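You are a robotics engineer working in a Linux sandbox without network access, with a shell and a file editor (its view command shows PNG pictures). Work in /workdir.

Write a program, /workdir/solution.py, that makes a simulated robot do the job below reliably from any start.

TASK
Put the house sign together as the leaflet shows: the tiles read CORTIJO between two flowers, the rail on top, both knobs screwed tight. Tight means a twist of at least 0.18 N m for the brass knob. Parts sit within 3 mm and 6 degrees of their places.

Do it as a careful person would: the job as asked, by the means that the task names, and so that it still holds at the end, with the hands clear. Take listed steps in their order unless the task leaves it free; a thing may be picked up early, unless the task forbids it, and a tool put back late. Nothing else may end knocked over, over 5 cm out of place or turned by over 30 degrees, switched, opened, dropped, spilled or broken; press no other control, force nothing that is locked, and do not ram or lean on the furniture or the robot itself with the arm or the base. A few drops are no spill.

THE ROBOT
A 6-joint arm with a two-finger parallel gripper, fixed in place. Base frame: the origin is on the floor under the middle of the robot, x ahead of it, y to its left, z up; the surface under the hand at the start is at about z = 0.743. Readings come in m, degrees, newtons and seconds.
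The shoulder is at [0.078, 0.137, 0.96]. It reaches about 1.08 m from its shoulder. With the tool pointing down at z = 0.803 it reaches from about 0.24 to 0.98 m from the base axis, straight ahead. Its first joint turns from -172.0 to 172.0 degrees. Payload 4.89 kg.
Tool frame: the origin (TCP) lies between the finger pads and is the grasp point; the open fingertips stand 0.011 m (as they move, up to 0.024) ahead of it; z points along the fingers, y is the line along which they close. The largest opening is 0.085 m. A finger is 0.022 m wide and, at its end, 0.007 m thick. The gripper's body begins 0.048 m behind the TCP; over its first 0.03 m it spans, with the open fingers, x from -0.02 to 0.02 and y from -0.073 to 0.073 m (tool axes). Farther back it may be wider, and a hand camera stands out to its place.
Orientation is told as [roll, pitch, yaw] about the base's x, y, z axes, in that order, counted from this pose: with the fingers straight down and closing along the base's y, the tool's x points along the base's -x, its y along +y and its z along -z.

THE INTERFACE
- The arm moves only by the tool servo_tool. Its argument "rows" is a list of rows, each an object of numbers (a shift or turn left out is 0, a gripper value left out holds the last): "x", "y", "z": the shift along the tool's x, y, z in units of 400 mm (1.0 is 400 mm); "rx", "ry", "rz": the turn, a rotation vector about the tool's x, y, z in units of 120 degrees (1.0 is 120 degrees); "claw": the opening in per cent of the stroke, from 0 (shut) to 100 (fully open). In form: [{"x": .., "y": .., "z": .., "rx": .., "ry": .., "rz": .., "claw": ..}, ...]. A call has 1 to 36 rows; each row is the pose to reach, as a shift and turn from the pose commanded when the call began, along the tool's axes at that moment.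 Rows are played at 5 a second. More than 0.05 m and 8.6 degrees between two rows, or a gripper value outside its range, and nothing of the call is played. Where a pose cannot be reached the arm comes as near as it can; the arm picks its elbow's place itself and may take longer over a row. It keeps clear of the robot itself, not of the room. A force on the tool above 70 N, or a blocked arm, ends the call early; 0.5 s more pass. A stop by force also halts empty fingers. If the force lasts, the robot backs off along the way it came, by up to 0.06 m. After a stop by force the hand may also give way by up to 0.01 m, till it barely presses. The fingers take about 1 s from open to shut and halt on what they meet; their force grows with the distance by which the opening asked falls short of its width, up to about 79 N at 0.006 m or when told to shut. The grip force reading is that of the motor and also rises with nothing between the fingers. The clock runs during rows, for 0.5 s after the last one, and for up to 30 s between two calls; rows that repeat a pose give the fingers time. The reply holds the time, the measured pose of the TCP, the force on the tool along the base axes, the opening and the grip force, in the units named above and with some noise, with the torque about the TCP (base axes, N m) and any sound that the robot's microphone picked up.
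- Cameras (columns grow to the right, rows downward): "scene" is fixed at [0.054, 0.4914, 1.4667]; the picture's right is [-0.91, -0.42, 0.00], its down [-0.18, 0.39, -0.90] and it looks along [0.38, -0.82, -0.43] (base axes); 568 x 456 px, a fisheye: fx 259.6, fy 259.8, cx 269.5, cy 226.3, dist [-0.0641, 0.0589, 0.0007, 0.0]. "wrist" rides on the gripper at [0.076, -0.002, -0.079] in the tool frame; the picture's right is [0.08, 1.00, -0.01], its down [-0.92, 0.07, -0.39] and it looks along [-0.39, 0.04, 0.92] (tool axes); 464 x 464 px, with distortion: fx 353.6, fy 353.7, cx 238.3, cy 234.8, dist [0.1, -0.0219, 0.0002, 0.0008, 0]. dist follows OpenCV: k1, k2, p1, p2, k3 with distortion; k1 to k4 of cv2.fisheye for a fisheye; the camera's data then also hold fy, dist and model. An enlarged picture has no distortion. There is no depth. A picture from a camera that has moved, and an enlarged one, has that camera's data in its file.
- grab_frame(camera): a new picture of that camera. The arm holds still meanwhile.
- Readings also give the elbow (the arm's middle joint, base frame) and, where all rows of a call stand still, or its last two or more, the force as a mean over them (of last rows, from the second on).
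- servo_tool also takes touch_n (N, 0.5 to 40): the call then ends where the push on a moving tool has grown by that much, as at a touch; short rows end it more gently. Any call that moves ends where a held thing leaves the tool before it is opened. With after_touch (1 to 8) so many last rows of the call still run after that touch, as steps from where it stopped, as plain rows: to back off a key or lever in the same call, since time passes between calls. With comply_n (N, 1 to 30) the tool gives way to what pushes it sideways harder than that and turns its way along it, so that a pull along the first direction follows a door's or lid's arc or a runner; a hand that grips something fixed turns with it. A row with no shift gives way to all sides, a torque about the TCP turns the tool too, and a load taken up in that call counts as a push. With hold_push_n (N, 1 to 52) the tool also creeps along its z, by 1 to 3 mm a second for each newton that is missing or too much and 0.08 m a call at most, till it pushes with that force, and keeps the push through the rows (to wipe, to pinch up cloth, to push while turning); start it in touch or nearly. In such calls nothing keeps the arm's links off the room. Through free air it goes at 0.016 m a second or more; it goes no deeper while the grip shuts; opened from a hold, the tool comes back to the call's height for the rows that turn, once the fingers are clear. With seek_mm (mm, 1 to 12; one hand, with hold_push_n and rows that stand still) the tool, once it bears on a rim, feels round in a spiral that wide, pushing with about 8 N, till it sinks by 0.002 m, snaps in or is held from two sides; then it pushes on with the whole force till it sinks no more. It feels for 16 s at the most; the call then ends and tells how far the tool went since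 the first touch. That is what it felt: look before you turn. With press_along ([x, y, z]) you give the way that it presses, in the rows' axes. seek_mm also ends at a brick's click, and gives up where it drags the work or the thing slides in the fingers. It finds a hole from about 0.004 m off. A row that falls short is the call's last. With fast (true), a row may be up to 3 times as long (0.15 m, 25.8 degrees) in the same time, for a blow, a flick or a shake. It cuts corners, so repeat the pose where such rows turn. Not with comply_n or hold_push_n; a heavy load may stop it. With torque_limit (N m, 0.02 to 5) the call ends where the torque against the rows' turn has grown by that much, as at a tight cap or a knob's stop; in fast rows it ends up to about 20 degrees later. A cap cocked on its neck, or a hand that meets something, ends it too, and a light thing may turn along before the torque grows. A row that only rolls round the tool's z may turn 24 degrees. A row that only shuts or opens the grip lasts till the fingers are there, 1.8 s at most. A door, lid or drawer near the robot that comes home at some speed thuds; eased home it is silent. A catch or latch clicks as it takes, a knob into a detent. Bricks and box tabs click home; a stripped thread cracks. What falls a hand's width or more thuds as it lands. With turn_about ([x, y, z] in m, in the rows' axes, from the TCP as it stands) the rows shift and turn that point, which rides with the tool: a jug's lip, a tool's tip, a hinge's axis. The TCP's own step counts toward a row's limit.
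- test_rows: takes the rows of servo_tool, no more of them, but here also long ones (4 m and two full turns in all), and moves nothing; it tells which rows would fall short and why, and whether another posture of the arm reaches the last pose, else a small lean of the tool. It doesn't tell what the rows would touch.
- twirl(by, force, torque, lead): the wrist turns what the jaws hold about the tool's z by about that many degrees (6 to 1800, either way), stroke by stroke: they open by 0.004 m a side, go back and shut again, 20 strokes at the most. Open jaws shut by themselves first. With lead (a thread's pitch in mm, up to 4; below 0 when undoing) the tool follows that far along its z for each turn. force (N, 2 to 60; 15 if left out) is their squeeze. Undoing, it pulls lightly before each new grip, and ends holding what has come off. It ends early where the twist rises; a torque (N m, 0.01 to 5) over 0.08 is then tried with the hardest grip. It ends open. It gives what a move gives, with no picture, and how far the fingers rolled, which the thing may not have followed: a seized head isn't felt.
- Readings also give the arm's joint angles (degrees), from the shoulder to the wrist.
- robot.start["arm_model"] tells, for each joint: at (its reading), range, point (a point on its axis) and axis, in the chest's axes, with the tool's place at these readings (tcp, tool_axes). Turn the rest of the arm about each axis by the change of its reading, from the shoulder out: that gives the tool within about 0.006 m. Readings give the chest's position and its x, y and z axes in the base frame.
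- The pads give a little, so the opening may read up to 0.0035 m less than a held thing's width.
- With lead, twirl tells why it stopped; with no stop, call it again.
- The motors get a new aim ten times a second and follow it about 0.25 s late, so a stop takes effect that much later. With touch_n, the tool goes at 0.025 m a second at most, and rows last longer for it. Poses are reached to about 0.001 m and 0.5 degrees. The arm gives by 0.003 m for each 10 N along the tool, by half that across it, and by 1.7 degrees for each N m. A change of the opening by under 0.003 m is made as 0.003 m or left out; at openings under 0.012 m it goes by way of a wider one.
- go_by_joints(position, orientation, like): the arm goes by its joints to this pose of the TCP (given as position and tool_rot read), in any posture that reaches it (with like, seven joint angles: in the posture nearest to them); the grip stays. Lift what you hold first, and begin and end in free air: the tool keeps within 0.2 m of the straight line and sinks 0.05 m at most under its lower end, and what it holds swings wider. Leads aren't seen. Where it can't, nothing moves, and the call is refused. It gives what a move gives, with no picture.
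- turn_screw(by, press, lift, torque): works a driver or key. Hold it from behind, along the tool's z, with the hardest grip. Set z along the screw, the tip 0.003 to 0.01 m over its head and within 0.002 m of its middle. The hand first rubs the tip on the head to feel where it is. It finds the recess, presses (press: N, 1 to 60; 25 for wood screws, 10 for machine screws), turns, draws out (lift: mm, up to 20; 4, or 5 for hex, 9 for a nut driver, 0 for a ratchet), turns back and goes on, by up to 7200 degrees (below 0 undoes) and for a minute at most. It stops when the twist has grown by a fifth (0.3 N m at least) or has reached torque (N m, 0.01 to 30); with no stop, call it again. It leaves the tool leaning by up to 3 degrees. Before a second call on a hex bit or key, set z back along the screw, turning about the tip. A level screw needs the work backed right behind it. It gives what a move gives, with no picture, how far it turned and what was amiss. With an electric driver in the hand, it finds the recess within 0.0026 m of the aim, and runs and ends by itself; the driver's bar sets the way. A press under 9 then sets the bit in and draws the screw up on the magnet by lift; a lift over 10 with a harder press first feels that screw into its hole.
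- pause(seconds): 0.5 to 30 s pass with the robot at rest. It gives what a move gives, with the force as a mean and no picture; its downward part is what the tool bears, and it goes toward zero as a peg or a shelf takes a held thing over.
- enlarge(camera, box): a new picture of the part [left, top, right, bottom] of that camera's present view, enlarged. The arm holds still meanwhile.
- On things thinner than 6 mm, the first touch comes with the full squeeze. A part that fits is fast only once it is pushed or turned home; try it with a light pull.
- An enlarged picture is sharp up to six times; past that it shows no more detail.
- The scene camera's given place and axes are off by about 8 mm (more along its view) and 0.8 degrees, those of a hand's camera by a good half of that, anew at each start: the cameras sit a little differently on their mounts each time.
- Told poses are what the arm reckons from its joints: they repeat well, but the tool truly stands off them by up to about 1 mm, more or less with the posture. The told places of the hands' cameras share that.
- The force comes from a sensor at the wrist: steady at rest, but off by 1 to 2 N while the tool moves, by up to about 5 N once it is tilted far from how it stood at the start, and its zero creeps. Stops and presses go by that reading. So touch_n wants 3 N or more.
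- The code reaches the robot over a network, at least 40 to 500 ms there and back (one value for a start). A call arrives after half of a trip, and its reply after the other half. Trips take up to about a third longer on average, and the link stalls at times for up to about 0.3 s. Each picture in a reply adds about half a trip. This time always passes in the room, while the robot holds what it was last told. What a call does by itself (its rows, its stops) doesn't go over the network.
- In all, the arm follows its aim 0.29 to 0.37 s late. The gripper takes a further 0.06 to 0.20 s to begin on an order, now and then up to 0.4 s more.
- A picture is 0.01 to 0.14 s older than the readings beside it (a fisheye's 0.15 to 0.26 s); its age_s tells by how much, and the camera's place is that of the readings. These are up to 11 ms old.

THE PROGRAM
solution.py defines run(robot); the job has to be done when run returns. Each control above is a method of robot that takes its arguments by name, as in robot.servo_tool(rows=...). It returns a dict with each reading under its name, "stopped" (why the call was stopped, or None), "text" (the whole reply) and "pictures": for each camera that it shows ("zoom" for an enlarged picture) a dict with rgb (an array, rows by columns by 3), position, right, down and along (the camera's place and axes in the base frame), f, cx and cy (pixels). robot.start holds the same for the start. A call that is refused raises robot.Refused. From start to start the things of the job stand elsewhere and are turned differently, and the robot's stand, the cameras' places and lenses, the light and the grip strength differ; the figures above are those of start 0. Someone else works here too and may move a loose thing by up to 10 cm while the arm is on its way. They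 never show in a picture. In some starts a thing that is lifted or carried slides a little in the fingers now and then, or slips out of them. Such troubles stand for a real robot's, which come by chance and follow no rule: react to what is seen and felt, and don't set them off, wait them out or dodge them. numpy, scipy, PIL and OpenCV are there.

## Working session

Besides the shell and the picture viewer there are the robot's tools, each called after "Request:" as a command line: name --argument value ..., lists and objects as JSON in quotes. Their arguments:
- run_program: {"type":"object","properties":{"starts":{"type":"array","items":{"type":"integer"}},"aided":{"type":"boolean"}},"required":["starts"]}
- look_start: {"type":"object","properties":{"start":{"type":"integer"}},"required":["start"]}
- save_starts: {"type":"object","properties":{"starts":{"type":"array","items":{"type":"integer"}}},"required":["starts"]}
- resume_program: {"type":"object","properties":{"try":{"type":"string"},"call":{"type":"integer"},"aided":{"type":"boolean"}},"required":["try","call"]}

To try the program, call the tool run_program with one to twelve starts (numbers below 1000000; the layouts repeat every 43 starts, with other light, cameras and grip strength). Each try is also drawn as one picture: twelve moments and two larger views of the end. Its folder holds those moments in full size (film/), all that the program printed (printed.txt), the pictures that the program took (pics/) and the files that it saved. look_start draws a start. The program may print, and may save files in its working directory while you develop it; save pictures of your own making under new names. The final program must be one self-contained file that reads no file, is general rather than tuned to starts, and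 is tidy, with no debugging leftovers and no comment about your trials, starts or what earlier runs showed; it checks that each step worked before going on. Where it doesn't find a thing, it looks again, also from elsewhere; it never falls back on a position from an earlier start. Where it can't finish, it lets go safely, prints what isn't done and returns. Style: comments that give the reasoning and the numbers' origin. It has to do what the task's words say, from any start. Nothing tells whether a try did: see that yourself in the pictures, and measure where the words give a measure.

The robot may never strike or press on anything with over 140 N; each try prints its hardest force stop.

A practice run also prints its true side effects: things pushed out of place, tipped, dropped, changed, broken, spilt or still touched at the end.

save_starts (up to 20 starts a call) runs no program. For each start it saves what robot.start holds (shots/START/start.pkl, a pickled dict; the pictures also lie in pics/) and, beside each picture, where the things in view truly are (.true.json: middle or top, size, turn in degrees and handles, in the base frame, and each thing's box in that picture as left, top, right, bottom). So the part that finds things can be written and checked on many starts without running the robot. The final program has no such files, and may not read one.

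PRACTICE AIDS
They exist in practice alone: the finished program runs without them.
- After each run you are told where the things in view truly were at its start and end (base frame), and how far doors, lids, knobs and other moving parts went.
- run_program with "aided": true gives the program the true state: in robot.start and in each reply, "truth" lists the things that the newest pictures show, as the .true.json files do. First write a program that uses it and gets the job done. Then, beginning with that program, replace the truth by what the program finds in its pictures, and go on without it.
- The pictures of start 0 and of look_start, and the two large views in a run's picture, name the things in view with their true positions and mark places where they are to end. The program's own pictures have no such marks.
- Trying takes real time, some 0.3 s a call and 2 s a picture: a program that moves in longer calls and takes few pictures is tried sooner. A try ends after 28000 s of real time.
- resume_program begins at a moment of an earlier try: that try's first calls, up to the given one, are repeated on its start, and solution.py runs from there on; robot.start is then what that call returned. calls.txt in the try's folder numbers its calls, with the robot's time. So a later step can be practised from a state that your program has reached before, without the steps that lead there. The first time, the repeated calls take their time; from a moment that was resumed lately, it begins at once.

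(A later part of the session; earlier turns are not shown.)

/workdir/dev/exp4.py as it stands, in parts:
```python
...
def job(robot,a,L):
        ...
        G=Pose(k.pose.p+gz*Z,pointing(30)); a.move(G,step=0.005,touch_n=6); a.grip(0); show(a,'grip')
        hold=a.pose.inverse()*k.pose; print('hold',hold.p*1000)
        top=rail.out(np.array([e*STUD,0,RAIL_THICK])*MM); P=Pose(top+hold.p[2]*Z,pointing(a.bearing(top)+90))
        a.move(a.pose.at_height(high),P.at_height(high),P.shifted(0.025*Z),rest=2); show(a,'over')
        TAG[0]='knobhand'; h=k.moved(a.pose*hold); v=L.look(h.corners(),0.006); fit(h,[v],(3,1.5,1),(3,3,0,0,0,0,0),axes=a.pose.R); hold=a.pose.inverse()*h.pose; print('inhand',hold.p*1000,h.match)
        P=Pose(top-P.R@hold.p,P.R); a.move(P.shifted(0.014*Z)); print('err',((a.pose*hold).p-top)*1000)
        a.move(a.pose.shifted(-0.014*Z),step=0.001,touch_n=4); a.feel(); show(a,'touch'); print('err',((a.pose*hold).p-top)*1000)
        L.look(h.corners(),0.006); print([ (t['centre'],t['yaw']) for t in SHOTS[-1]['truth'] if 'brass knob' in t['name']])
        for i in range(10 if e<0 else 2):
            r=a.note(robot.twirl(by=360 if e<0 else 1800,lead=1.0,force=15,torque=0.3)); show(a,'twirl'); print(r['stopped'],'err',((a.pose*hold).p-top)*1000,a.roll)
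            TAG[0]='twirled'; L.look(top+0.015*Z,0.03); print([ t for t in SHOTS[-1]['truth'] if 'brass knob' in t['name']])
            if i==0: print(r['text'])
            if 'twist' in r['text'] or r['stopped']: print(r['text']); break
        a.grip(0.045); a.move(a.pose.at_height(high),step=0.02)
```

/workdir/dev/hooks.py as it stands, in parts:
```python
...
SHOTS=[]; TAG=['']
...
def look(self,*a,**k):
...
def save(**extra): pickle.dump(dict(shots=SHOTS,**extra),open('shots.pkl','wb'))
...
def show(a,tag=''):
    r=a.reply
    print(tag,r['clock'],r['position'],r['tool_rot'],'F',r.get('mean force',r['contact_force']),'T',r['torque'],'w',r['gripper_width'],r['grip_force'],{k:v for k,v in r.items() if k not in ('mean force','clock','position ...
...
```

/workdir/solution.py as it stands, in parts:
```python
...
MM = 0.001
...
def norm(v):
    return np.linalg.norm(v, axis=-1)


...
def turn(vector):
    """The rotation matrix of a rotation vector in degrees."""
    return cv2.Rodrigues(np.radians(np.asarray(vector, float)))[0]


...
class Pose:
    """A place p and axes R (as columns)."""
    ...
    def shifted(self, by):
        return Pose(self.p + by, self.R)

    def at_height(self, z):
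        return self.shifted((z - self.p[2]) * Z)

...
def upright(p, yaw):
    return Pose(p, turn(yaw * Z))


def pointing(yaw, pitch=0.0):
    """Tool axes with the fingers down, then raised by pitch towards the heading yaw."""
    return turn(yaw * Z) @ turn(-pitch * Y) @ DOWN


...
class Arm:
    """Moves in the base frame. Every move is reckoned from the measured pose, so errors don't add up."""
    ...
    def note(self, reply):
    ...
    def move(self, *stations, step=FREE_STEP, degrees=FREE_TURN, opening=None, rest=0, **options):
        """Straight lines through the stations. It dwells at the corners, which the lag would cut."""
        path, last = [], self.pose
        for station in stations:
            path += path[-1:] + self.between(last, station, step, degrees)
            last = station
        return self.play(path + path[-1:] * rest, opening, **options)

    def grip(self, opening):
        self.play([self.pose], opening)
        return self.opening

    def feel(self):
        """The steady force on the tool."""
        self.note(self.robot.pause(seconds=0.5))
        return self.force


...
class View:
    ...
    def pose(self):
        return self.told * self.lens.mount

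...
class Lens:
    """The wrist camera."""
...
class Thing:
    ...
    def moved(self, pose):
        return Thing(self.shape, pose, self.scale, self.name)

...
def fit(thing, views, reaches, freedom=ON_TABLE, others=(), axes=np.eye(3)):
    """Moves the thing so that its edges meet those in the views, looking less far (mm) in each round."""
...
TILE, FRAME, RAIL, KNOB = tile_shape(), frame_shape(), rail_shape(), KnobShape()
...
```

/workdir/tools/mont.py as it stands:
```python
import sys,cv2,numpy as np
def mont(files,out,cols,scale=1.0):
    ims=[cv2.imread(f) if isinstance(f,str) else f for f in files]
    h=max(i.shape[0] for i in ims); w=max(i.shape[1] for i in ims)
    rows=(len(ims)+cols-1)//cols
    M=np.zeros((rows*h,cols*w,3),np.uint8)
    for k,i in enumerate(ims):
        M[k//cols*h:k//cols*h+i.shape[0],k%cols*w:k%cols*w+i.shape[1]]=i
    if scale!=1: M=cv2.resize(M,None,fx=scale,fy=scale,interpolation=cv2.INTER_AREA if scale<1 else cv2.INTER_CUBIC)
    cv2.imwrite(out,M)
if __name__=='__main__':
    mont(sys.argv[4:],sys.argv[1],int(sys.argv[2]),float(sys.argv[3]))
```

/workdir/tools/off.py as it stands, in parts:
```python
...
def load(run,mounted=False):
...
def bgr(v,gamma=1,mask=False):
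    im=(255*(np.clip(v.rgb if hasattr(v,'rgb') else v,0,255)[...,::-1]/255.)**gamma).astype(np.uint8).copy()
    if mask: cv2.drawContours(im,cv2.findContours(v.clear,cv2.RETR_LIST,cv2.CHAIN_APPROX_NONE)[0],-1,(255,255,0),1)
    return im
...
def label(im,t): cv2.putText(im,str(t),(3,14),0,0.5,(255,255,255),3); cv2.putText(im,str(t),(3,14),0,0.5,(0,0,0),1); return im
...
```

Request:
resume_program --try "011_start6" --call 83 --aided true

```text
start 6: the program ran to its end; ended at 467 s after 55 calls; force stops 0; side effects: none; picture: runs/012_start6/film.png
truly, at the start (base frame, m): iron sign frame middle [0.475, 0.682, 0.782], turned 128.0 degrees; flower tile middle [0.584, 0.296, 0.772], turned 122.0 degrees; letter c tile middle [0.205, 0.67, 0.772], turned 135.0 degrees; letter o tile middle [0.305, 0.559, 0.772], turned -48.0 degrees; letter r tile middle [0.336, 0.525, 0.772], turned 135.0 degrees; letter t tile middle [0.215, 0.625, 0.772], turned -48.0 degrees; letter i tile middle [0.626, 0.258, 0.772], turned 116.0 degrees; letter j tile middle [0.549, 0.371, 0.772], turned 117.0 degrees; letter o tile middle [0.588, 0.337, 0.772], turned 117.0 degrees; flower tile middle [0.274, 0.593, 0.772], turned -48.0 degrees; top rail middle [0.322, 0.67, 0.742], turned -32.0 degrees; brass knob middle [0.749, 0.401, 0.752], turned -37.0 degrees; long tile holder middle [0.274, 0.593, 0.743], turned -48.0 degrees
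truly, at the end (base frame, m): iron sign frame middle [0.501, 0.697, 0.782], turned 118.0 degrees; flower tile middle [0.567, 0.575, 0.779], turned 118.0 degrees; letter c tile middle [0.551, 0.605, 0.779], turned 119.0 degrees; letter o tile middle [0.535, 0.636, 0.779], turned 118.0 degrees; letter r tile middle [0.518, 0.667, 0.779], turned 119.0 degrees; letter t tile middle [0.215, 0.625, 0.772], turned -48.0 degrees; letter i tile middle [0.626, 0.258, 0.772], turned 116.0 degrees; letter j tile middle [0.549, 0.371, 0.772], turned 117.0 degrees; letter o tile middle [0.588, 0.337, 0.772], turned 117.0 degrees; flower tile middle [0.274, 0.592, 0.772], turned -48.0 degrees; top rail middle [0.322, 0.67, 0.742], turned -32.0 degrees; brass knob middle [0.581, 0.55, 0.833], turned 47.0 degrees; brass knob middle [0.373, 0.815, 0.752], turned -149.0 degrees; long tile holder middle [0.274, 0.592, 0.743], turned -48.0 degrees; sign leaflet middle [0.706, 0.731, 0.872], turned -44.0 degrees; cruet leaflet middle [0.081, 1.118, 0.872], turned -130.0 degrees
5815, 0.5496, 0.8516]
tool_rot: [-1.7, 1.1, -73.8]
contact_force: [0.1, 0.5, 0.0]
mean force: [0.03, 0.62, -0.04]
torque: [-0.1, -0.01, -0.03]
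gripper_width: 0.0389
grip_force: 0.0
joint angles: [35.8, 44.2, 0.0, 71.4, 114.4, 88.4, 109.6]
elbow: [0.296, 0.1789, 1.265]
chest position: [0.0001, 0.0002, 0.9599]
chest axes: [[1.0, 0.0, 0.0], [0.0, 1.0, 0.0], [0.0, 0.0, 1.0]]
fingers rolled: 24.0
strokes: 2
stopped: the twist at the wrist rose to the torque asked for
knob [0.7764 0.3466 0.7352] 0.9248823947950817
grip 427.0 [0.7763, 0.3469, 0.762] [-0.1, 0.3, 30.3] F [-0.02, 0.28, 0.34] T [-0.08, -0.01, -0.01] w 0.0255 58.6 
hold [-0.0582 -0.2069 26.8005]
over 433.4 [0.3742, 0.8166, 0.8653] [-0.3, -0.3, 158.5] F [0.12, 0.47, -0.76] T [-0.07, -0.03, -0.02] w 0.0255 59.2 
inhand [ 0.0656  0.2654 26.8005] 0.9183501512474767
err [-0.4714  0.0028 14.073 ]
touch 439.7 [0.3723, 0.8145, 0.8411] [0.0, 0.4, 159.0] F [-0.15, 0.47, -0.41] T [-0.09, -0.05, -0.01] w 0.0255 59.4 
err [-0.1714 -0.2972  0.073 ]
[([0.581, 0.55, 0.833], 47.0), ([0.373, 0.814, 0.831], 106.0)]
twirl 462.9 [0.3727, 0.8146, 0.8368] [-0.4, 0.5, 88.8] F [-0.33, 0.36, 0.38] T [-0.06, -0.04, -0.01] w 0.0 46.7 {'fingers rolled': 250.0, 'strokes': 2}
the grip shut on nothing err [ 0.0032 -0.1566 -4.2278] -28.5
[{'name': 'brass knob', 'centre': [0.581, 0.55, 0.833], 'size': [0.026, 0.026, 0.034], 'yaw': 47.0, 'tilt': 0, 'foot_top_z': [0.816, 0.85]}, {'name': 'brass knob', 'centre': [0.373, 0.815, 0.752], 'size': [0.026, 0.026, 0.034], 'yaw': -149.0, 'tilt': 0, 'foot_top_z': [0.735, 0.769]}]
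clock: 462.9
position: [0.3727, 0.8146, 0.8368]
tool_rot: [-0.4, 0.5, 88.8]
contact_force: [-0.1, 0.3, 0.5]
mean force: [-0.33, 0.36, 0.38]
torque: [-0.06, -0.04, -0.01]
gripper_width: 0.0
grip_force: 46.7
joint angles: [60.3, 63.0, 0.0, 37.8, 100.5, 90.6, -28.5]
elbow: [0.241, 0.3331, 1.1531]
chest position: [0.0001, 0.0002, 0.9599]
chest axes: [[1.0, 0.0, 0.0], [0.0, 1.0, 0.0], [0.0, 0.0, 1.0]]
fingers rolled: 250.0
strokes: 2
stopped: the grip shut on nothing
clock: 462.9
position: [0.3727, 0.8146, 0.8368]
tool_rot: [-0.4, 0.5, 88.8]
contact_force: [-0.1, 0.3, 0.5]
mean force: [-0.33, 0.36, 0.38]
torque: [-0.06, -0.04, -0.01]
gripper_width: 0.0
grip_force: 46.7
joint angles: [60.3, 63.0, 0.0, 37.8, 100.5, 90.6, -28.5]
elbow: [0.241, 0.3331, 1.1531]
chest position: [0.0001, 0.0002, 0.9599]
chest axes: [[1.0, 0.0, 0.0], [0.0, 1.0, 0.0], [0.0, 0.0, 1.0]]
fingers rolled: 250.0
strokes: 2
stopped: the grip shut on nothing
```

```bash
cd /workdir && cut -c1-520 runs/012_start6/printed.txt | grep -v "^\(chest\|elbow\|joint\|position\|tool_rot\|contact_f\|gripper_w\|grip_f\|clock\|torque\)"
```

```text
rail down 154.3 [0.4963, 0.6541, 0.832] [-0.3, 0.3, 127.6] F [0.53, -0.01, 0.36] T [-0.05, 0.08, 0.01] w 0.0204 0.0 
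short 0.0007297629999999389
rail [ 0.6763 -0.5483 -4.8834] [ 0.1276 -0.0988 -0.0668] 0.6395350438759712
knob [0.7494 0.4018 0.7352] 0.9333799899152653
grip 184.7 [0.7494, 0.4026, 0.7622] [0.1, 0.1, 29.9] F [0.31, -0.55, 0.4] T [0.01, 0.03, 0.02] w 0.026 58.8 
hold [ 0.3438 -0.7051 26.9995]
over 190.5 [0.5773, 0.5492, 0.8646] [0.0, 0.0, 136.6] F [0.51, -0.19, -0.95] T [0.01, 0.02, 0.0] w 0.026 58.6 
inhand [-0.9018  0.2757 26.9995] 0.8887049156718515
err [-0.3188 -0.3628 13.7511]
touch 195.0 [0.5778, 0.5482, 0.8517] [0.0, -0.1, 136.7] F [-1.0, 1.16, 1.17] T [0.07, 0.1, 0.0] w 0.026 58.9 
err [-0.7538 -0.2319 11.0527]
[([0.578, 0.548, 0.844], 72.0)]
twirl 215.8 [0.5778, 0.5495, 0.8516] [-0.3, -0.3, -43.3] F [0.31, -0.29, -0.12] T [0.03, 0.04, 0.0] w 0.0384 0.1 {'fingers rolled': 360.0, 'strokes': 3}
None err [ 0.9773  0.0003 10.9551] 79.9
[{'name': 'brass knob', 'centre': [0.578, 0.549, 0.839], 'size': [0.026, 0.026, 0.034], 'yaw': 74.0, 'tilt': 0, 'foot_top_z': [0.822, 0.856]}]
mean force: [0.31, -0.29, -0.12]
fingers rolled: 360.0
strokes: 3
twirl 246.2 [0.5782, 0.5485, 0.8506] [-1.0, 0.0, -43.2] F [0.15, -0.11, 0.09] T [0.01, 0.02, 0.0] w 0.0384 0.0 {'fingers rolled': 360.0, 'strokes': 3}
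None err [ 1.0495 -1.1419  9.9504] 79.7
[{'name': 'brass knob', 'centre': [0.578, 0.549, 0.838], 'size': [0.026, 0.026, 0.034], 'yaw': 74.0, 'tilt': 0, 'foot_top_z': [0.821, 0.855]}]
twirl 276.4 [0.5774, 0.5498, 0.8498] [-1.6, 0.3, -43.3] F [0.19, -0.24, 0.04] T [0.02, 0.03, -0.02] w 0.0384 0.0 {'fingers rolled': 360.0, 'strokes': 3}
None err [-0.0486  0.0484  9.1496] 79.8
[{'name': 'brass knob', 'centre': [0.579, 0.549, 0.837], 'size': [0.026, 0.026, 0.034], 'yaw': 74.0, 'tilt': 0, 'foot_top_z': [0.82, 0.854]}]
twirl 306.6 [0.5783, 0.5477, 0.85] [-1.7, 0.7, -43.3] F [0.2, 0.55, 0.01] T [-0.07, 0.02, -0.01] w 0.0384 0.1 {'fingers rolled': 360.0, 'strokes': 3}
None err [ 0.6819 -1.9566  9.3458] 79.5
[{'name': 'brass knob', 'centre': [0.578, 0.548, 0.836], 'size': [0.026, 0.026, 0.034], 'yaw': 75.0, 'tilt': 0, 'foot_top_z': [0.819, 0.853]}]
twirl 338.3 [0.5782, 0.5482, 0.8503] [-1.8, 0.9, -43.4] F [0.48, 0.27, 0.15] T [-0.04, 0.06, -0.03] w 0.0384 0.0 {'fingers rolled': 360.0, 'strokes': 3}
None err [ 0.4796 -1.4262  9.6449] 79.6
[{'name': 'brass knob', 'centre': [0.578, 0.548, 0.835], 'size': [0.026, 0.026, 0.034], 'yaw': 76.0, 'tilt': 0, 'foot_top_z': [0.818, 0.852]}]
twirl 368.5 [0.5792, 0.5472, 0.8505] [-1.1, 1.6, -43.1] F [0.22, 0.53, 0.32] T [-0.06, 0.04, -0.01] w 0.0389 0.1 {'fingers rolled': 360.0, 'strokes': 3}
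None err [ 1.4679 -1.9601  9.8362] 78.9
[{'name': 'brass knob', 'centre': [0.579, 0.548, 0.834], 'size': [0.026, 0.026, 0.034], 'yaw': 77.0, 'tilt': 0, 'foot_top_z': [0.817, 0.851]}]
twirl 400.0 [0.5817, 0.5499, 0.8513] [-1.4, 1.6, -42.9] F [0.06, 0.7, 0.06] T [-0.07, 0.0, -0.01] w 0.0389 0.1 {'fingers rolled': 360.0, 'strokes': 3}
None err [ 3.8727  0.6361 10.6378] 78.8
[{'name': 'brass knob', 'centre': [0.582, 0.549, 0.833], 'size': [0.026, 0.026, 0.034], 'yaw': 77.0, 'tilt': 0, 'foot_top_z': [0.816, 0.85]}]
twirl 414.2 [0.5815, 0.5496, 0.8516] [-1.7, 1.1, -73.8] F [0.03, 0.62, -0.04] T [-0.1, -0.01, -0.03] w 0.0389 0.0 {'fingers rolled': 24.0, 'strokes': 2}
the twist at the wrist rose to the torque asked for err [ 3.4284  0.2032 10.9425] 109.6
[{'name': 'brass knob', 'centre': [0.581, 0.55, 0.833], 'size': [0.026, 0.026, 0.034], 'yaw': 47.0, 'tilt': 0, 'foot_top_z': [0.816, 0.85]}]
mean force: [0.03, 0.62, -0.04]
fingers rolled: 24.0
strokes: 2
stopped: the twist at the wrist rose to the torque asked for
knob [0.7764 0.3466 0.7352] 0.9248823947950817
grip 427.0 [0.7763, 0.3469, 0.762] [-0.1, 0.3, 30.3] F [-0.02, 0.28, 0.34] T [-0.08, -0.01, -0.01] w 0.0255 58.6 
hold [-0.0582 -0.2069 26.8005]
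over 433.4 [0.3742, 0.8166, 0.8653] [-0.3, -0.3, 158.5] F [0.12, 0.47, -0.76] T [-0.07, -0.03, -0.02] w 0.0255 59.2 
inhand [ 0.0656  0.2654 26.8005] 0.9183501512474767
err [-0.4714  0.0028 14.073 ]
touch 439.7 [0.3723, 0.8145, 0.8411] [0.0, 0.4, 159.0] F [-0.15, 0.47, -0.41] T [-0.09, -0.05, -0.01] w 0.0255 59.4 
err [-0.1714 -0.2972  0.073 ]
[([0.581, 0.55, 0.833], 47.0), ([0.373, 0.814, 0.831], 106.0)]
twirl 462.9 [0.3727, 0.8146, 0.8368] [-0.4, 0.5, 88.8] F [-0.33, 0.36, 0.38] T [-0.06, -0.04, -0.01] w 0.0 46.7 {'fingers rolled': 250.0, 'strokes': 2}
the grip shut on nothing err [ 0.0032 -0.1566 -4.2278] -28.5
[{'name': 'brass knob', 'centre': [0.581, 0.55, 0.833], 'size': [0.026, 0.026, 0.034], 'yaw': 47.0, 'tilt': 0, 'foot_top_z': [0.816, 0.85]}, {'name': 'brass knob', 'centre': [0.373, 0.815, 0.752], 'size': [0.026, 0.026, 0.034], 'yaw': -149.0, 'tilt': 0, 'foot_top_z': [0.735, 0.769]}]
mean force: [-0.33, 0.36, 0.38]
fingers rolled: 250.0
strokes: 2
stopped: the grip shut on nothing
mean force: [-0.33, 0.36, 0.38]
fingers rolled: 250.0
strokes: 2
stopped: the grip shut on nothing
```

```bash
cd /workdir && tail -3 runs/011_start6/calls.txt
cat > /tmp/a.py <<'E'
import sys; sys.path.insert(0,'tools')
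from off import *
a,L,V=load('runs/012_start6',True)
mont([label(bgr(v,0.8),f'{v.index} {v.tag}') for v in [V[i] for i in (0,1,4,5,6,7,13,14)]],'/tmp/m.png',4,0.8)
E
python3 /tmp/a.py
```

```text
239 421.9 s pause
240 423.6 s servo_tool
241 423.8 s enlarge
```

View /tmp/m.png

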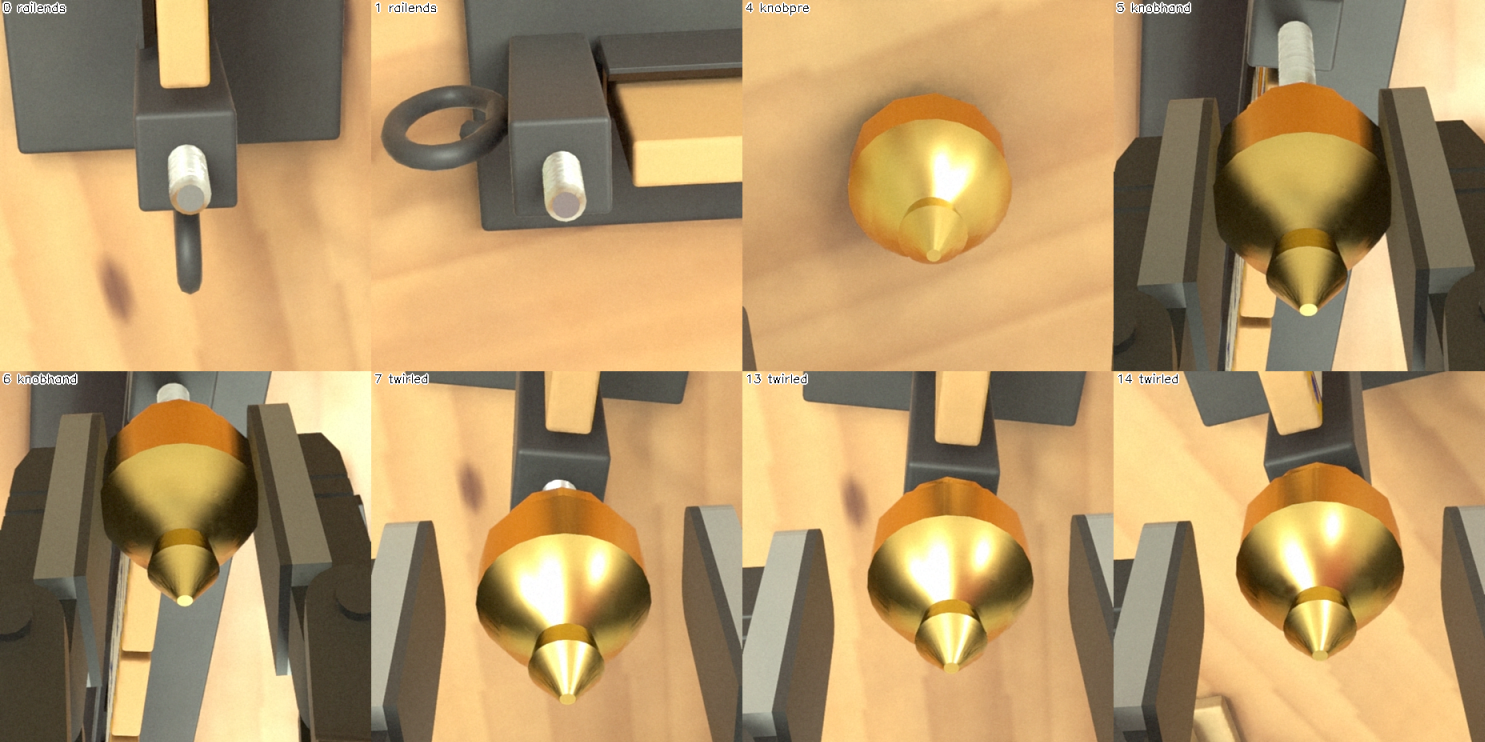

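```bash
cd /workdir && python3 - <<'E'
s=open('dev/exp4.py').read()
i=s.index("        for i in range(10 if")
s=s[:i]+'''        def tk(tag):
            TAG[0]=tag; v=L.look(top+0.015*Z,0.03); h=fit(k.moved(upright(top+0.002*Z,0)),[v],(4,2,1),(3,3,3,0,0,0,0))
            print('   ',tag,[(t['centre'],t['yaw'],t['tilt'],t['foot_top_z']) for t in SHOTS[-1]['truth'] if 'brass knob' in t['name'] and norm(np.array(t['centre'])-top)<.05 or 'frame' in t['name']],'fit',(h.pose.p-top)*1000,'%.2f'%h.match)
        if e<0:
            r=a.note(robot.twirl(by=1800,lead=1.0,force=10)); show(a,'twirl'); print(r['stopped'],'err',((a.pose*hold).p-top)*1000,a.roll); tk('twirled')
        else:
            for i in range(7):
                a.grip(0.036); tk('open'); roll(a,-165-a.roll,23)
                a.move(Pose(top+(hold.p[2]+0.001)*Z,pointing(a.pose.yaw+180))); a.grip(0.0245); show(a,'soft')
                roll(a,330,10,torque_limit=0.1); show(a,'stroke'); print(a.reply['stopped'],a.roll)
                if a.reply['stopped']: break
            a.grip(0.036); tk('snug')
        roll(a,-100-a.roll,23); a.move(Pose(top+(hold.p[2])*Z,pointing(a.pose.yaw+180))); a.feel(); show(a,'zero'); a.grip(0); show(a,'hard')
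        for i in range(25):
            roll(a,2,2); a.feel(); print('  ',a.roll,a.reply['torque'],a.force,a.opening)
            if a.reply['torque'][2]>0.45: break
        a.grip(0.045); tk('tight'); a.move(a.pose.at_height(high),step=0.02)
def roll(a,by,step,**o):
    n=int(np.ceil(abs(by)/step)); a.note(a.robot.servo_tool(rows=[dict(rz=by*(i+1)/n/120) for i in range(n)],**o))
'''
open('dev/exp5.py','w').write(s)
E
cat src/*.py dev/hooks.py dev/exp5.py > solution.py
```

```text
(no output)
```

Request:
resume_program --try "011_start6" --call 240 --aided true

```text
start 6: the program ran to its end; ended at 791 s after 193 calls; force stops 0; side effects: none; picture: runs/013_start6/film.png
truly, at the start (base frame, m): iron sign frame middle [0.475, 0.682, 0.782], turned 128.0 degrees; flower tile middle [0.584, 0.296, 0.772], turned 122.0 degrees; letter c tile middle [0.205, 0.67, 0.772], turned 135.0 degrees; letter o tile middle [0.305, 0.559, 0.772], turned -48.0 degrees; letter r tile middle [0.336, 0.525, 0.772], turned 135.0 degrees; letter t tile middle [0.215, 0.625, 0.772], turned -48.0 degrees; letter i tile middle [0.626, 0.258, 0.772], turned 116.0 degrees; letter j tile middle [0.549, 0.371, 0.772], turned 117.0 degrees; letter o tile middle [0.588, 0.337, 0.772], turned 117.0 degrees; flower tile middle [0.274, 0.593, 0.772], turned -48.0 degrees; top rail middle [0.322, 0.67, 0.742], turned -32.0 degrees; brass knob middle [0.749, 0.401, 0.752], turned -37.0 degrees; long tile holder middle [0.274, 0.593, 0.743], turned -48.0 degrees
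truly, at the end (base frame, m): iron sign frame middle [0.475, 0.681, 0.782], turned 128.0 degrees; flower tile middle [0.561, 0.571, 0.779], turned 128.0 degrees; letter c tile middle [0.54, 0.598, 0.779], turned 128.0 degrees; letter o tile middle [0.519, 0.626, 0.779], turned 128.0 degrees; letter r tile middle [0.497, 0.654, 0.779], turned 128.0 degrees; letter t tile middle [0.476, 0.681, 0.779], turned 128.0 degrees; letter i tile middle [0.455, 0.709, 0.779], turned 128.0 degrees; letter j tile middle [0.433, 0.736, 0.779], turned 128.0 degrees; letter o tile middle [0.411, 0.764, 0.779], turned 128.0 degrees; flower tile middle [0.391, 0.791, 0.779], turned 128.0 degrees; top rail middle [0.476, 0.681, 0.809], turned -52.0 degrees; brass knob middle [0.578, 0.548, 0.837], turned -51.0 degrees; brass knob middle [0.728, 0.305, 0.752], turned -23.0 degrees; long tile holder middle [0.274, 0.592, 0.743], turned -48.0 degrees; sign leaflet middle [0.699, 0.727, 0.872], turned -42.0 degrees; cruet leaflet middle [0.081, 1.118, 0.872], turned -130.0 degrees
4.6
    open [([0.475, 0.681, 0.782], 128.0, 0, [0.735, 0.828])] fit [-0.4666  2.82   -0.1667] 0.39
soft 701.2 [0.373, 0.8133, 0.8458] [0.0, 0.3, -135.0] F [0.33, 0.67, -0.18] T [-0.14, 0.06, -0.04] w 0.0249 0.1 
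stroke 708.6 [0.373, 0.8131, 0.8459] [-0.1, 0.3, -105.1] F [0.3, 0.5, -0.4] T [-0.08, 0.04, -0.05] w 0.0249 0.0 
None 165.2
    open [([0.475, 0.681, 0.782], 128.0, 0, [0.735, 0.828])] fit [-1.2374  3.661   0.1607] 0.39
soft 716.4 [0.3731, 0.8133, 0.846] [-0.3, 0.0, -134.8] F [0.25, 0.7, -0.38] T [-0.13, 0.03, -0.04] w 0.0249 0.1 
stroke 723.7 [0.3731, 0.8134, 0.8457] [0.0, 0.2, -105.0] F [-0.2, 0.2, -0.6] T [-0.06, -0.03, -0.05] w 0.0249 0.0 
None 165.0
    snug [([0.475, 0.681, 0.782], 128.0, 0, [0.735, 0.828])] fit [-1.2806  3.6926 -0.3636] 0.35
zero 730.9 [0.3732, 0.8136, 0.845] [-0.1, -0.2, 159.9] F [0.05, 0.53, -0.23] T [-0.08, -0.01, -0.03] w 0.0361 0.0 
hard 732.7 [0.3732, 0.8135, 0.8449] [-0.1, -0.2, 159.9] F [0.01, 0.26, -0.22] T [-0.11, -0.02, -0.03] w 0.0056 58.0 
   -98.3 [-0.08, -0.06, 0.11] [ 0.    0.46 -0.33] 0.0056
   -96.3 [-0.11, -0.03, 0.06] [ 0.19  0.61 -0.66] 0.0056
   -94.3 [-0.04, -0.02, 0.07] [-0.03  0.3  -0.38] 0.0056
   -92.2 [-0.07, 0.02, 0.06] [ 0.17  0.45 -0.4 ] 0.0056
   -90.3 [-0.08, 0.0, 0.05] [ 0.2   0.47 -0.35] 0.0056
   -88.1 [-0.1, 0.03, -0.01] [ 0.45  0.92 -0.39] 0.0056
   -86.2 [-0.15, 0.03, 0.05] [ 0.2   0.44 -0.28] 0.0056
   -84.4 [-0.09, 0.02, 0.09] [ 0.12  0.38 -0.32] 0.0056
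   -82.3 [-0.11, 0.01, 0.09] [ 0.05  0.42 -0.55] 0.0056
   -80.5 [-0.14, 0.01, 0.11] [ 0.03  0.52 -0.42] 0.0056
   -78.1 [-0.03, 0.04, 0.14] [ 0.19  0.18 -0.44] 0.0056
   -76.4 [-0.08, 0.02, 0.11] [ 0.06  0.53 -0.37] 0.0056
   -74.3 [-0.1, -0.01, 0.13] [ 0.13  0.57 -0.54] 0.0056
   -72.3 [-0.1, 0.0, 0.14] [ 0.11  0.53 -0.39] 0.0056
   -70.2 [-0.08, -0.01, 0.08] [-0.06  0.48 -0.51] 0.0056
   -68.3 [-0.09, -0.01, 0.07] [-0.01  0.64 -0.64] 0.0056
   -66.2 [-0.13, 0.01, 0.06] [ 0.19  0.66 -0.72] 0.0056
   -64.3 [-0.12, 0.01, 0.05] [ 0.02  0.62 -0.47] 0.0056
   -62.3 [-0.1, 0.02, 0.05] [ 0.11  0.76 -0.41] 0.0056
   -60.3 [-0.09, -0.01, 0.05] [ 0.16  0.4  -0.46] 0.0056
   -58.0 [-0.1, 0.07, -0.01] [ 0.43  0.52 -0.45] 0.0056
   -56.2 [-0.05, 0.08, 0.07] [ 0.28  0.71 -0.5 ] 0.0056
   -54.3 [-0.08, -0.01, 0.08] [ 0.39  0.46 -0.66] 0.0056
   -52.2 [-0.05, 0.02, 0.1] [ 0.37  0.39 -0.71] 0.0056
   -50.4 [-0.07, -0.01, 0.12] [ 0.45  0.4  -0.4 ] 0.0056
    tight [([0.475, 0.681, 0.782], 128.0, 0, [0.735, 0.828])] fit [-0.1893  2.5581  4.2946] 0.30
```

```bash
cd /workdir && cut -c1-260 runs/013_start6/printed.txt | head -48
```

```text
rail down 430.2 [0.4758, 0.6809, 0.8288] [-0.2, 0.1, -52.3] F [-0.08, 0.69, -0.58] T [-0.05, -0.01, 0.0] w 0.0185 59.4 
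short -0.0024702370000000418
rail [-0.2925 -0.707  -1.9875] [ 0.2341 -0.1811  0.0189] 0.7977333134793042
knob [0.7495 0.4019 0.7352] 0.9199655495853185
grip 457.2 [0.7491, 0.402, 0.7614] [0.1, 0.2, 30.1] F [0.2, 0.36, 0.41] T [-0.09, 0.02, -0.01] w 0.026 58.8 
hold [-0.4307 -0.3016 26.1982]
over 463.1 [0.5791, 0.5485, 0.8664] [0.3, 0.3, 136.7] F [-0.01, 0.51, -0.68] T [-0.1, -0.04, -0.02] w 0.026 58.4 
inhand [-0.2807  0.4422 26.1982] 0.8869017839767342
err [-0.2859  0.2374 14.097 ]
touch 467.7 [0.5784, 0.5483, 0.8528] [0.0, 0.0, 136.7] F [-0.49, 0.14, 0.23] T [-0.12, 0.01, -0.01] w 0.026 58.9 
err [-0.7172 -0.1959 10.2977]
[([0.578, 0.548, 0.844], 69.0)]
twirl 533.7 [0.5772, 0.5477, 0.8504] [0.5, -0.7, -113.8] F [-0.1, 0.2, 0.39] T [-0.07, 0.0, -0.02] w 0.0389 0.0 {'fingers rolled': 1150.0, 'strokes': 7}
None err [-1.0382 -1.4868  7.9079] 150.5
    twirled [([0.475, 0.681, 0.782], 128.0, 0, [0.735, 0.828]), ([0.578, 0.548, 0.837], -1.0, 0, [0.82, 0.854])] fit [-1.0731 -1.3755  2.5209] 0.95
zero 539.3 [0.5784, 0.549, 0.8424] [0.0, 0.3, 136.8] F [-0.31, 0.53, 0.67] T [-0.11, -0.05, -0.03] w 0.0389 0.0 
hard 541.0 [0.5781, 0.5486, 0.8426] [0.1, 0.3, 136.8] F [-1.29, -0.76, 0.94] T [-0.13, -0.02, -0.01] w 0.0255 58.6 
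   -98.3 [-0.08, -0.02, -0.02] [-1.12 -2.8   0.43] 0.0255
   -96.4 [-0.26, -0.01, -0.02] [-0.05  0.72  0.79] 0.0255
   -94.3 [-0.12, -0.03, -0.01] [-0.34  0.74  0.6 ] 0.0255
   -92.3 [-0.05, -0.01, -0.01] [-0.12  0.24  0.59] 0.0255
   -90.4 [-0.09, -0.01, -0.02] [0.05 0.48 0.48] 0.0255
   -88.3 [-0.03, -0.07, -0.02] [-0.22  0.32  0.44] 0.0255
   -86.5 [-0.11, -0.05, -0.02] [-0.27  0.41  0.3 ] 0.0255
   -84.4 [-0.12, -0.08, -0.03] [-0.2   0.47  0.36] 0.0255
   -82.4 [-0.09, -0.01, -0.03] [-0.22  0.51  0.21] 0.0255
   -80.3 [-0.09, -0.09, 0.0] [-0.3   0.38  0.44] 0.0255
   -78.2 [-0.13, -0.06, 0.0] [-0.28  0.62  0.52] 0.0255
   -76.2 [-0.04, -0.13, 0.0] [-0.39  0.01  0.32] 0.0255
   -74.3 [-0.03, -0.09, -0.01] [-0.41  0.29  0.45] 0.0255
   -72.3 [-0.05, -0.09, -0.01] [-0.19  0.4   0.46] 0.0255
   -70.3 [-0.06, -0.04, -0.02] [-0.29  0.39  0.11] 0.0255
   -68.2 [-0.03, -0.01, -0.02] [-0.16  0.25  0.31] 0.0255
   -66.5 [-0.08, -0.04, -0.01] [-0.17  0.43  0.39] 0.0255
   -64.2 [-0.05, -0.06, -0.02] [-0.32  0.29  0.39] 0.0255
   -62.5 [-0.05, -0.07, 0.0] [-0.16  0.41  0.44] 0.0255
   -60.4 [-0.06, -0.04, 0.0] [-0.12  0.3   0.34] 0.0255
   -58.4 [0.0, 0.2, -0.04] [0.38 0.35 0.29] 0.0255
   -56.4 [-0.08, -0.01, -0.02] [0.08 0.14 0.32] 0.0255
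   -54.4 [-0.03, -0.05, -0.01] [-0.22  0.12  0.25] 0.0255
   -52.4 [-0.01, 0.19, -0.03] [0.55 0.21 0.51] 0.0255
   -50.3 [-0.05, -0.09, -0.02] [-0.24  0.14  0.27] 0.0255
    tight [([0.475, 0.681, 0.782], 128.0, 0, [0.735, 0.828]), ([0.578, 0.548, 0.837], -51.0, 0, [0.82, 0.854])] fit [-0.8588  0.686   2.743 ] 0.94
knob [0.7787 0.3445 0.7352] 0.24845685047243854
grip 607.8 [0.779, 0.3444, 0.7626] [-0.2, 0.0, 29.9] F [-0.34, 0.2, 0.43] T [-0.07, -0.08, -0.03] w 0.0 47.0 
hold [ 0.1911  0.3393 27.399 ]
over 614.2 [0.374, 0.8145, 0.8707] [-0.3, -0.3, 158.8] F [-0.04, 0.35, -0.12] T [-0.04, -0.02, -0.04] w 0.0 46.5 
inhand [ 0.1911  0.3393 27.399 ] 0.0
```

```bash
cd /workdir && grep -n enlarge runs/013_start6/calls.txt | tail -22 | head -12; cat > dev/exp6.py <<'E'
def run(robot):
    a=Arm(robot); L=Lens(a)
    try: job(robot,a,L)
    finally: save()
def job(robot,a,L):
    zt=0.7352; L.mount=Pose([0.0024075,0.0009347,0.0034034],turn([0.2184,-0.3757,0.3306])); L.doubt=MM; s=1.04397
    top=np.array([0.578,0.5485,0.816]); k=Thing(KNOB,upright(top,0),s)
    def tk(tag,dz):
        TAG[0]=tag; v=L.look(top+0.015*Z,0.03); h=fit(k.moved(upright(top+dz*Z,0)),[v],(4,2,1),(3,3,3,0,0,0,0))
        print('   ',tag,[(t['centre'],t['yaw'],t['tilt'],t['foot_top_z']) for t in SHOTS[-1]['truth'] if 'brass knob' in t['name'] and norm(np.array(t['centre'])-top)<.05 or 'frame' in t['name']],'fit',(h.pose.p-top)*1000,'%.2f'%h.match)
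    for i in range(7):
        a.grip(0.036); roll(a,-165-a.roll,23); tk('open',(3.5-i)*MM)
        a.move(Pose(top+0.028*Z,pointing(a.pose.yaw+180))); a.grip(0.0245); show(a,'soft')
        roll(a,330,10,torque_limit=0.1); show(a,'stroke'); print(a.reply['stopped'],a.roll)
        if a.reply['stopped']: break
    a.feel(); show(a,'after'); a.grip(0.036); tk('snug',0)
    roll(a,-100-a.roll,23); a.move(Pose(top+0.028*Z,pointing(a.pose.yaw+180))); a.feel(); show(a,'zero'); a.grip(0); show(a,'hard')
    for i in range(10):
        roll(a,-4,2); print('  ',a.roll,a.reply['torque'][2],end='')
    print(); tk('undone',0)
    for i in range(35):
        roll(a,2,2); print('  ',a.roll,a.reply['torque'][2],end='')
        if a.reply['torque'][2]>0.55: break
    print(); a.feel(); show(a,'end'); a.grip(0.045); tk('tight',0); a.move(a.pose.shifted(0.06*Z),step=0.02)
def roll(a,by,step,**o):
    n=int(np.ceil(abs(by)/step)); a.note(a.robot.servo_tool(rows=[dict(rz=by*(i+1)/n/120) for i in range(n)],**o))
E
cat src/*.py dev/hooks.py dev/exp6.py > solution.py
cat > /tmp/a.py <<'E'
import sys; sys.path.insert(0,'tools')
from off import *
a,L,V=load('runs/013_start6',True); a,L,W=load('runs/011_start6',True)
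mont([label(bgr(v,0.7),f'{v.index} {v.tag}') for v in V[:4]+W[2:6]],'/tmp/m.png',4,0.8)
E
python3 /tmp/a.py
```

```text
175:175 312.1 s enlarge
247:247 435.6 s enlarge
249:249 439.7 s enlarge
251:251 443.4 s enlarge
253:253 447.2 s enlarge
255:255 452.4 s enlarge
259:259 463.3 s enlarge
263:263 467.9 s enlarge
265:265 533.9 s enlarge
321:321 597.1 s enlarge
324:324 603.1 s enlarge
328:328 614.4 s enlarge
```

View /tmp/m.png

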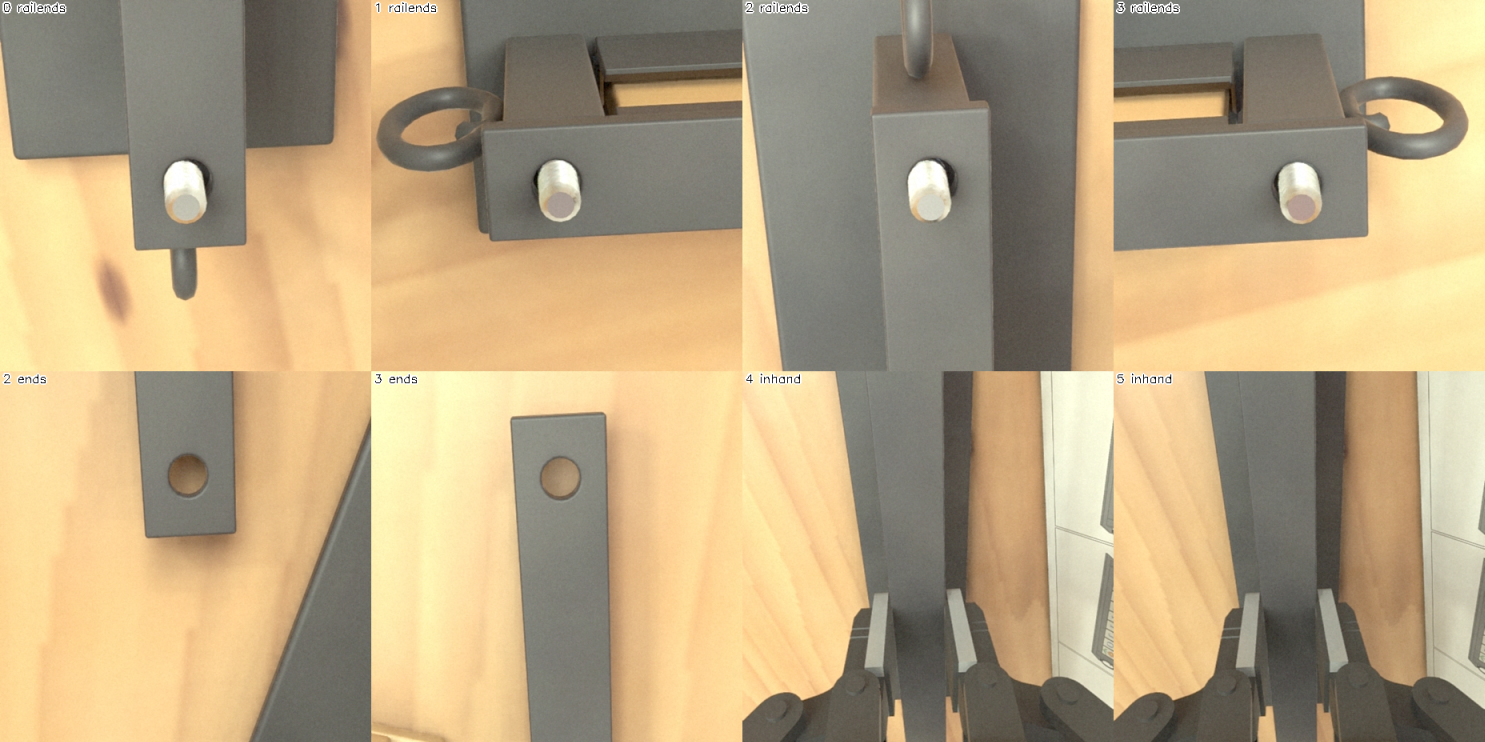

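Request:
resume_program --try "013_start6" --call 321 --aided true

```text
start 6: the program ran to its end; ended at 715 s after 82 calls; force stops 0; side effects: none; picture: runs/014_start6/film.png
truly, at the start (base frame, m): iron sign frame middle [0.475, 0.682, 0.782], turned 128.0 degrees; flower tile middle [0.584, 0.296, 0.772], turned 122.0 degrees; letter c tile middle [0.205, 0.67, 0.772], turned 135.0 degrees; letter o tile middle [0.305, 0.559, 0.772], turned -48.0 degrees; letter r tile middle [0.336, 0.525, 0.772], turned 135.0 degrees; letter t tile middle [0.215, 0.625, 0.772], turned -48.0 degrees; letter i tile middle [0.626, 0.258, 0.772], turned 116.0 degrees; letter j tile middle [0.549, 0.371, 0.772], turned 117.0 degrees; letter o tile middle [0.588, 0.337, 0.772], turned 117.0 degrees; flower tile middle [0.274, 0.593, 0.772], turned -48.0 degrees; top rail middle [0.322, 0.67, 0.742], turned -32.0 degrees; brass knob middle [0.749, 0.401, 0.752], turned -37.0 degrees; long tile holder middle [0.274, 0.593, 0.743], turned -48.0 degrees
truly, at the end (base frame, m): iron sign frame middle [0.475, 0.681, 0.782], turned 128.0 degrees; flower tile middle [0.561, 0.571, 0.779], turned 128.0 degrees; letter c tile middle [0.54, 0.598, 0.779], turned 128.0 degrees; letter o tile middle [0.518, 0.626, 0.779], turned 128.0 degrees; letter r tile middle [0.497, 0.653, 0.779], turned 128.0 degrees; letter t tile middle [0.476, 0.681, 0.779], turned 128.0 degrees; letter i tile middle [0.455, 0.708, 0.779], turned 128.0 degrees; letter j tile middle [0.433, 0.736, 0.779], turned 128.0 degrees; letter o tile middle [0.411, 0.764, 0.779], turned 128.0 degrees; flower tile middle [0.391, 0.791, 0.779], turned 128.0 degrees; top rail middle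 [0.476, 0.681, 0.809], turned -52.0 degrees; brass knob middle [0.578, 0.548, 0.833], turned -145.0 degrees; sign leaflet middle [0.699, 0.727, 0.872], turned -42.0 degrees; short tile holder middle [0.598, 0.317, 0.743], turned -64.0 degrees; long tile holder middle [0.274, 0.592, 0.743], turned -48.0 degrees
.0
    open [([0.475, 0.681, 0.782], 128.0, 0, [0.735, 0.828]), ([0.578, 0.548, 0.835], 11.0, 0, [0.818, 0.852])] fit [-0.396  -0.9917  0.8716] 0.95
soft 633.2 [0.5782, 0.5483, 0.8433] [0.0, -0.1, -158.7] F [-0.23, 1.18, -0.12] T [-0.08, -0.02, -0.04] w 0.0255 4.7 
stroke 641.5 [0.578, 0.5483, 0.8427] [-0.3, -0.2, -128.8] F [0.0, -0.2, -3.3] T [-0.04, -0.03, -0.02] w 0.0255 4.6 
None 165.1
    open [([0.475, 0.681, 0.782], 128.0, 0, [0.735, 0.828]), ([0.578, 0.548, 0.834], 41.0, 0, [0.817, 0.851])] fit [-0.5081 -0.992   0.1966] 0.95
soft 649.6 [0.5778, 0.548, 0.8445] [-0.2, 0.1, -158.8] F [-0.01, 0.32, -0.1] T [-0.05, -0.02, -0.05] w 0.026 16.8 
stroke 654.4 [0.5781, 0.5481, 0.8441] [0.1, -0.3, 21.2] F [-0.5, 0.6, -0.1] T [-0.08, -0.04, -0.02] w 0.026 15.1 {'stopped in row 19': 'the held thing left the tool; the commanded pose is now the measured one'}
stopped in row 19: the held thing left the tool; the commanded pose is now the measured one 15.2
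after 655.6 [0.5781, 0.5481, 0.8441] [0.1, -0.4, 21.1] F [-0.21, 0.29, -0.14] T [-0.07, 0.0, -0.04] w 0.026 17.0 
    snug [([0.475, 0.681, 0.782], 128.0, 0, [0.735, 0.828]), ([0.578, 0.548, 0.834], -116.0, 0, [0.816, 0.851])] fit [ 0.345   0.2444 -0.1425] 0.94
zero 661.4 [0.578, 0.5482, 0.8441] [-0.2, 0.0, 136.2] F [0.19, 0.35, -0.29] T [-0.07, 0.03, -0.05] w 0.0364 0.1 
hard 663.0 [0.578, 0.5482, 0.8442] [-0.2, 0.0, 136.2] F [0.1, 0.26, -0.09] T [-0.09, 0.05, -0.05] w 0.026 58.9 
   -103.9 -0.07   -108.0 -0.06   -112.0 -0.04   -116.1 -0.05   -119.8 -0.05   -123.9 -0.07   -128.0 -0.04   -131.9 -0.05   -135.9 -0.05   -139.8 -0.05
    undone [([0.475, 0.681, 0.782], 128.0, 0, [0.735, 0.828]), ([0.578, 0.548, 0.834], -76.0, 0, [0.816, 0.851])] fit [-0.6078 -0.7151 -0.4506] 0.96
   -138.3 -0.01   -136.2 -0.01   -134.1 0.01   -132.0 -0.01   -130.3 -0.02   -128.2 0.0   -126.2 -0.02   -124.0 -0.02   -121.9 -0.02   -119.8 0.0   -117.9 -0.02   -116.1 -0.01   -114.2 0.0   -112.2 0.0   -110.1 -0.02   -108.1 -0.01   -106.1 0.0   -104.1 0.0   -102.1 0.0   -100.1 -0.01   -98.2 -0.02   -96.1 0.0   -94.1 -0.02   -92.0 0.0   -90.0 -0.02   -87.9 0.0   -86.0 0.01   -84.0 -0.02   -82.0 -0.01   -80.1 -0.02   -78.1 -0.01   -76.0 -0.03   -74.0 -0.03   -72.0 -0.03   -70.0 -0.03
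end 711.9 [0.5781, 0.5483, 0.8437] [0.0, 0.0, 106.4] F [0.18, 0.41, -0.38] T [-0.11, -0.03, -0.05] w 0.026 58.9 
    tight [([0.475, 0.681, 0.782], 128.0, 0, [0.735, 0.828]), ([0.578, 0.548, 0.833], -145.0, 0, [0.816, 0.851])] fit [-0.4676  0.0056 -0.2801] 0.95
```

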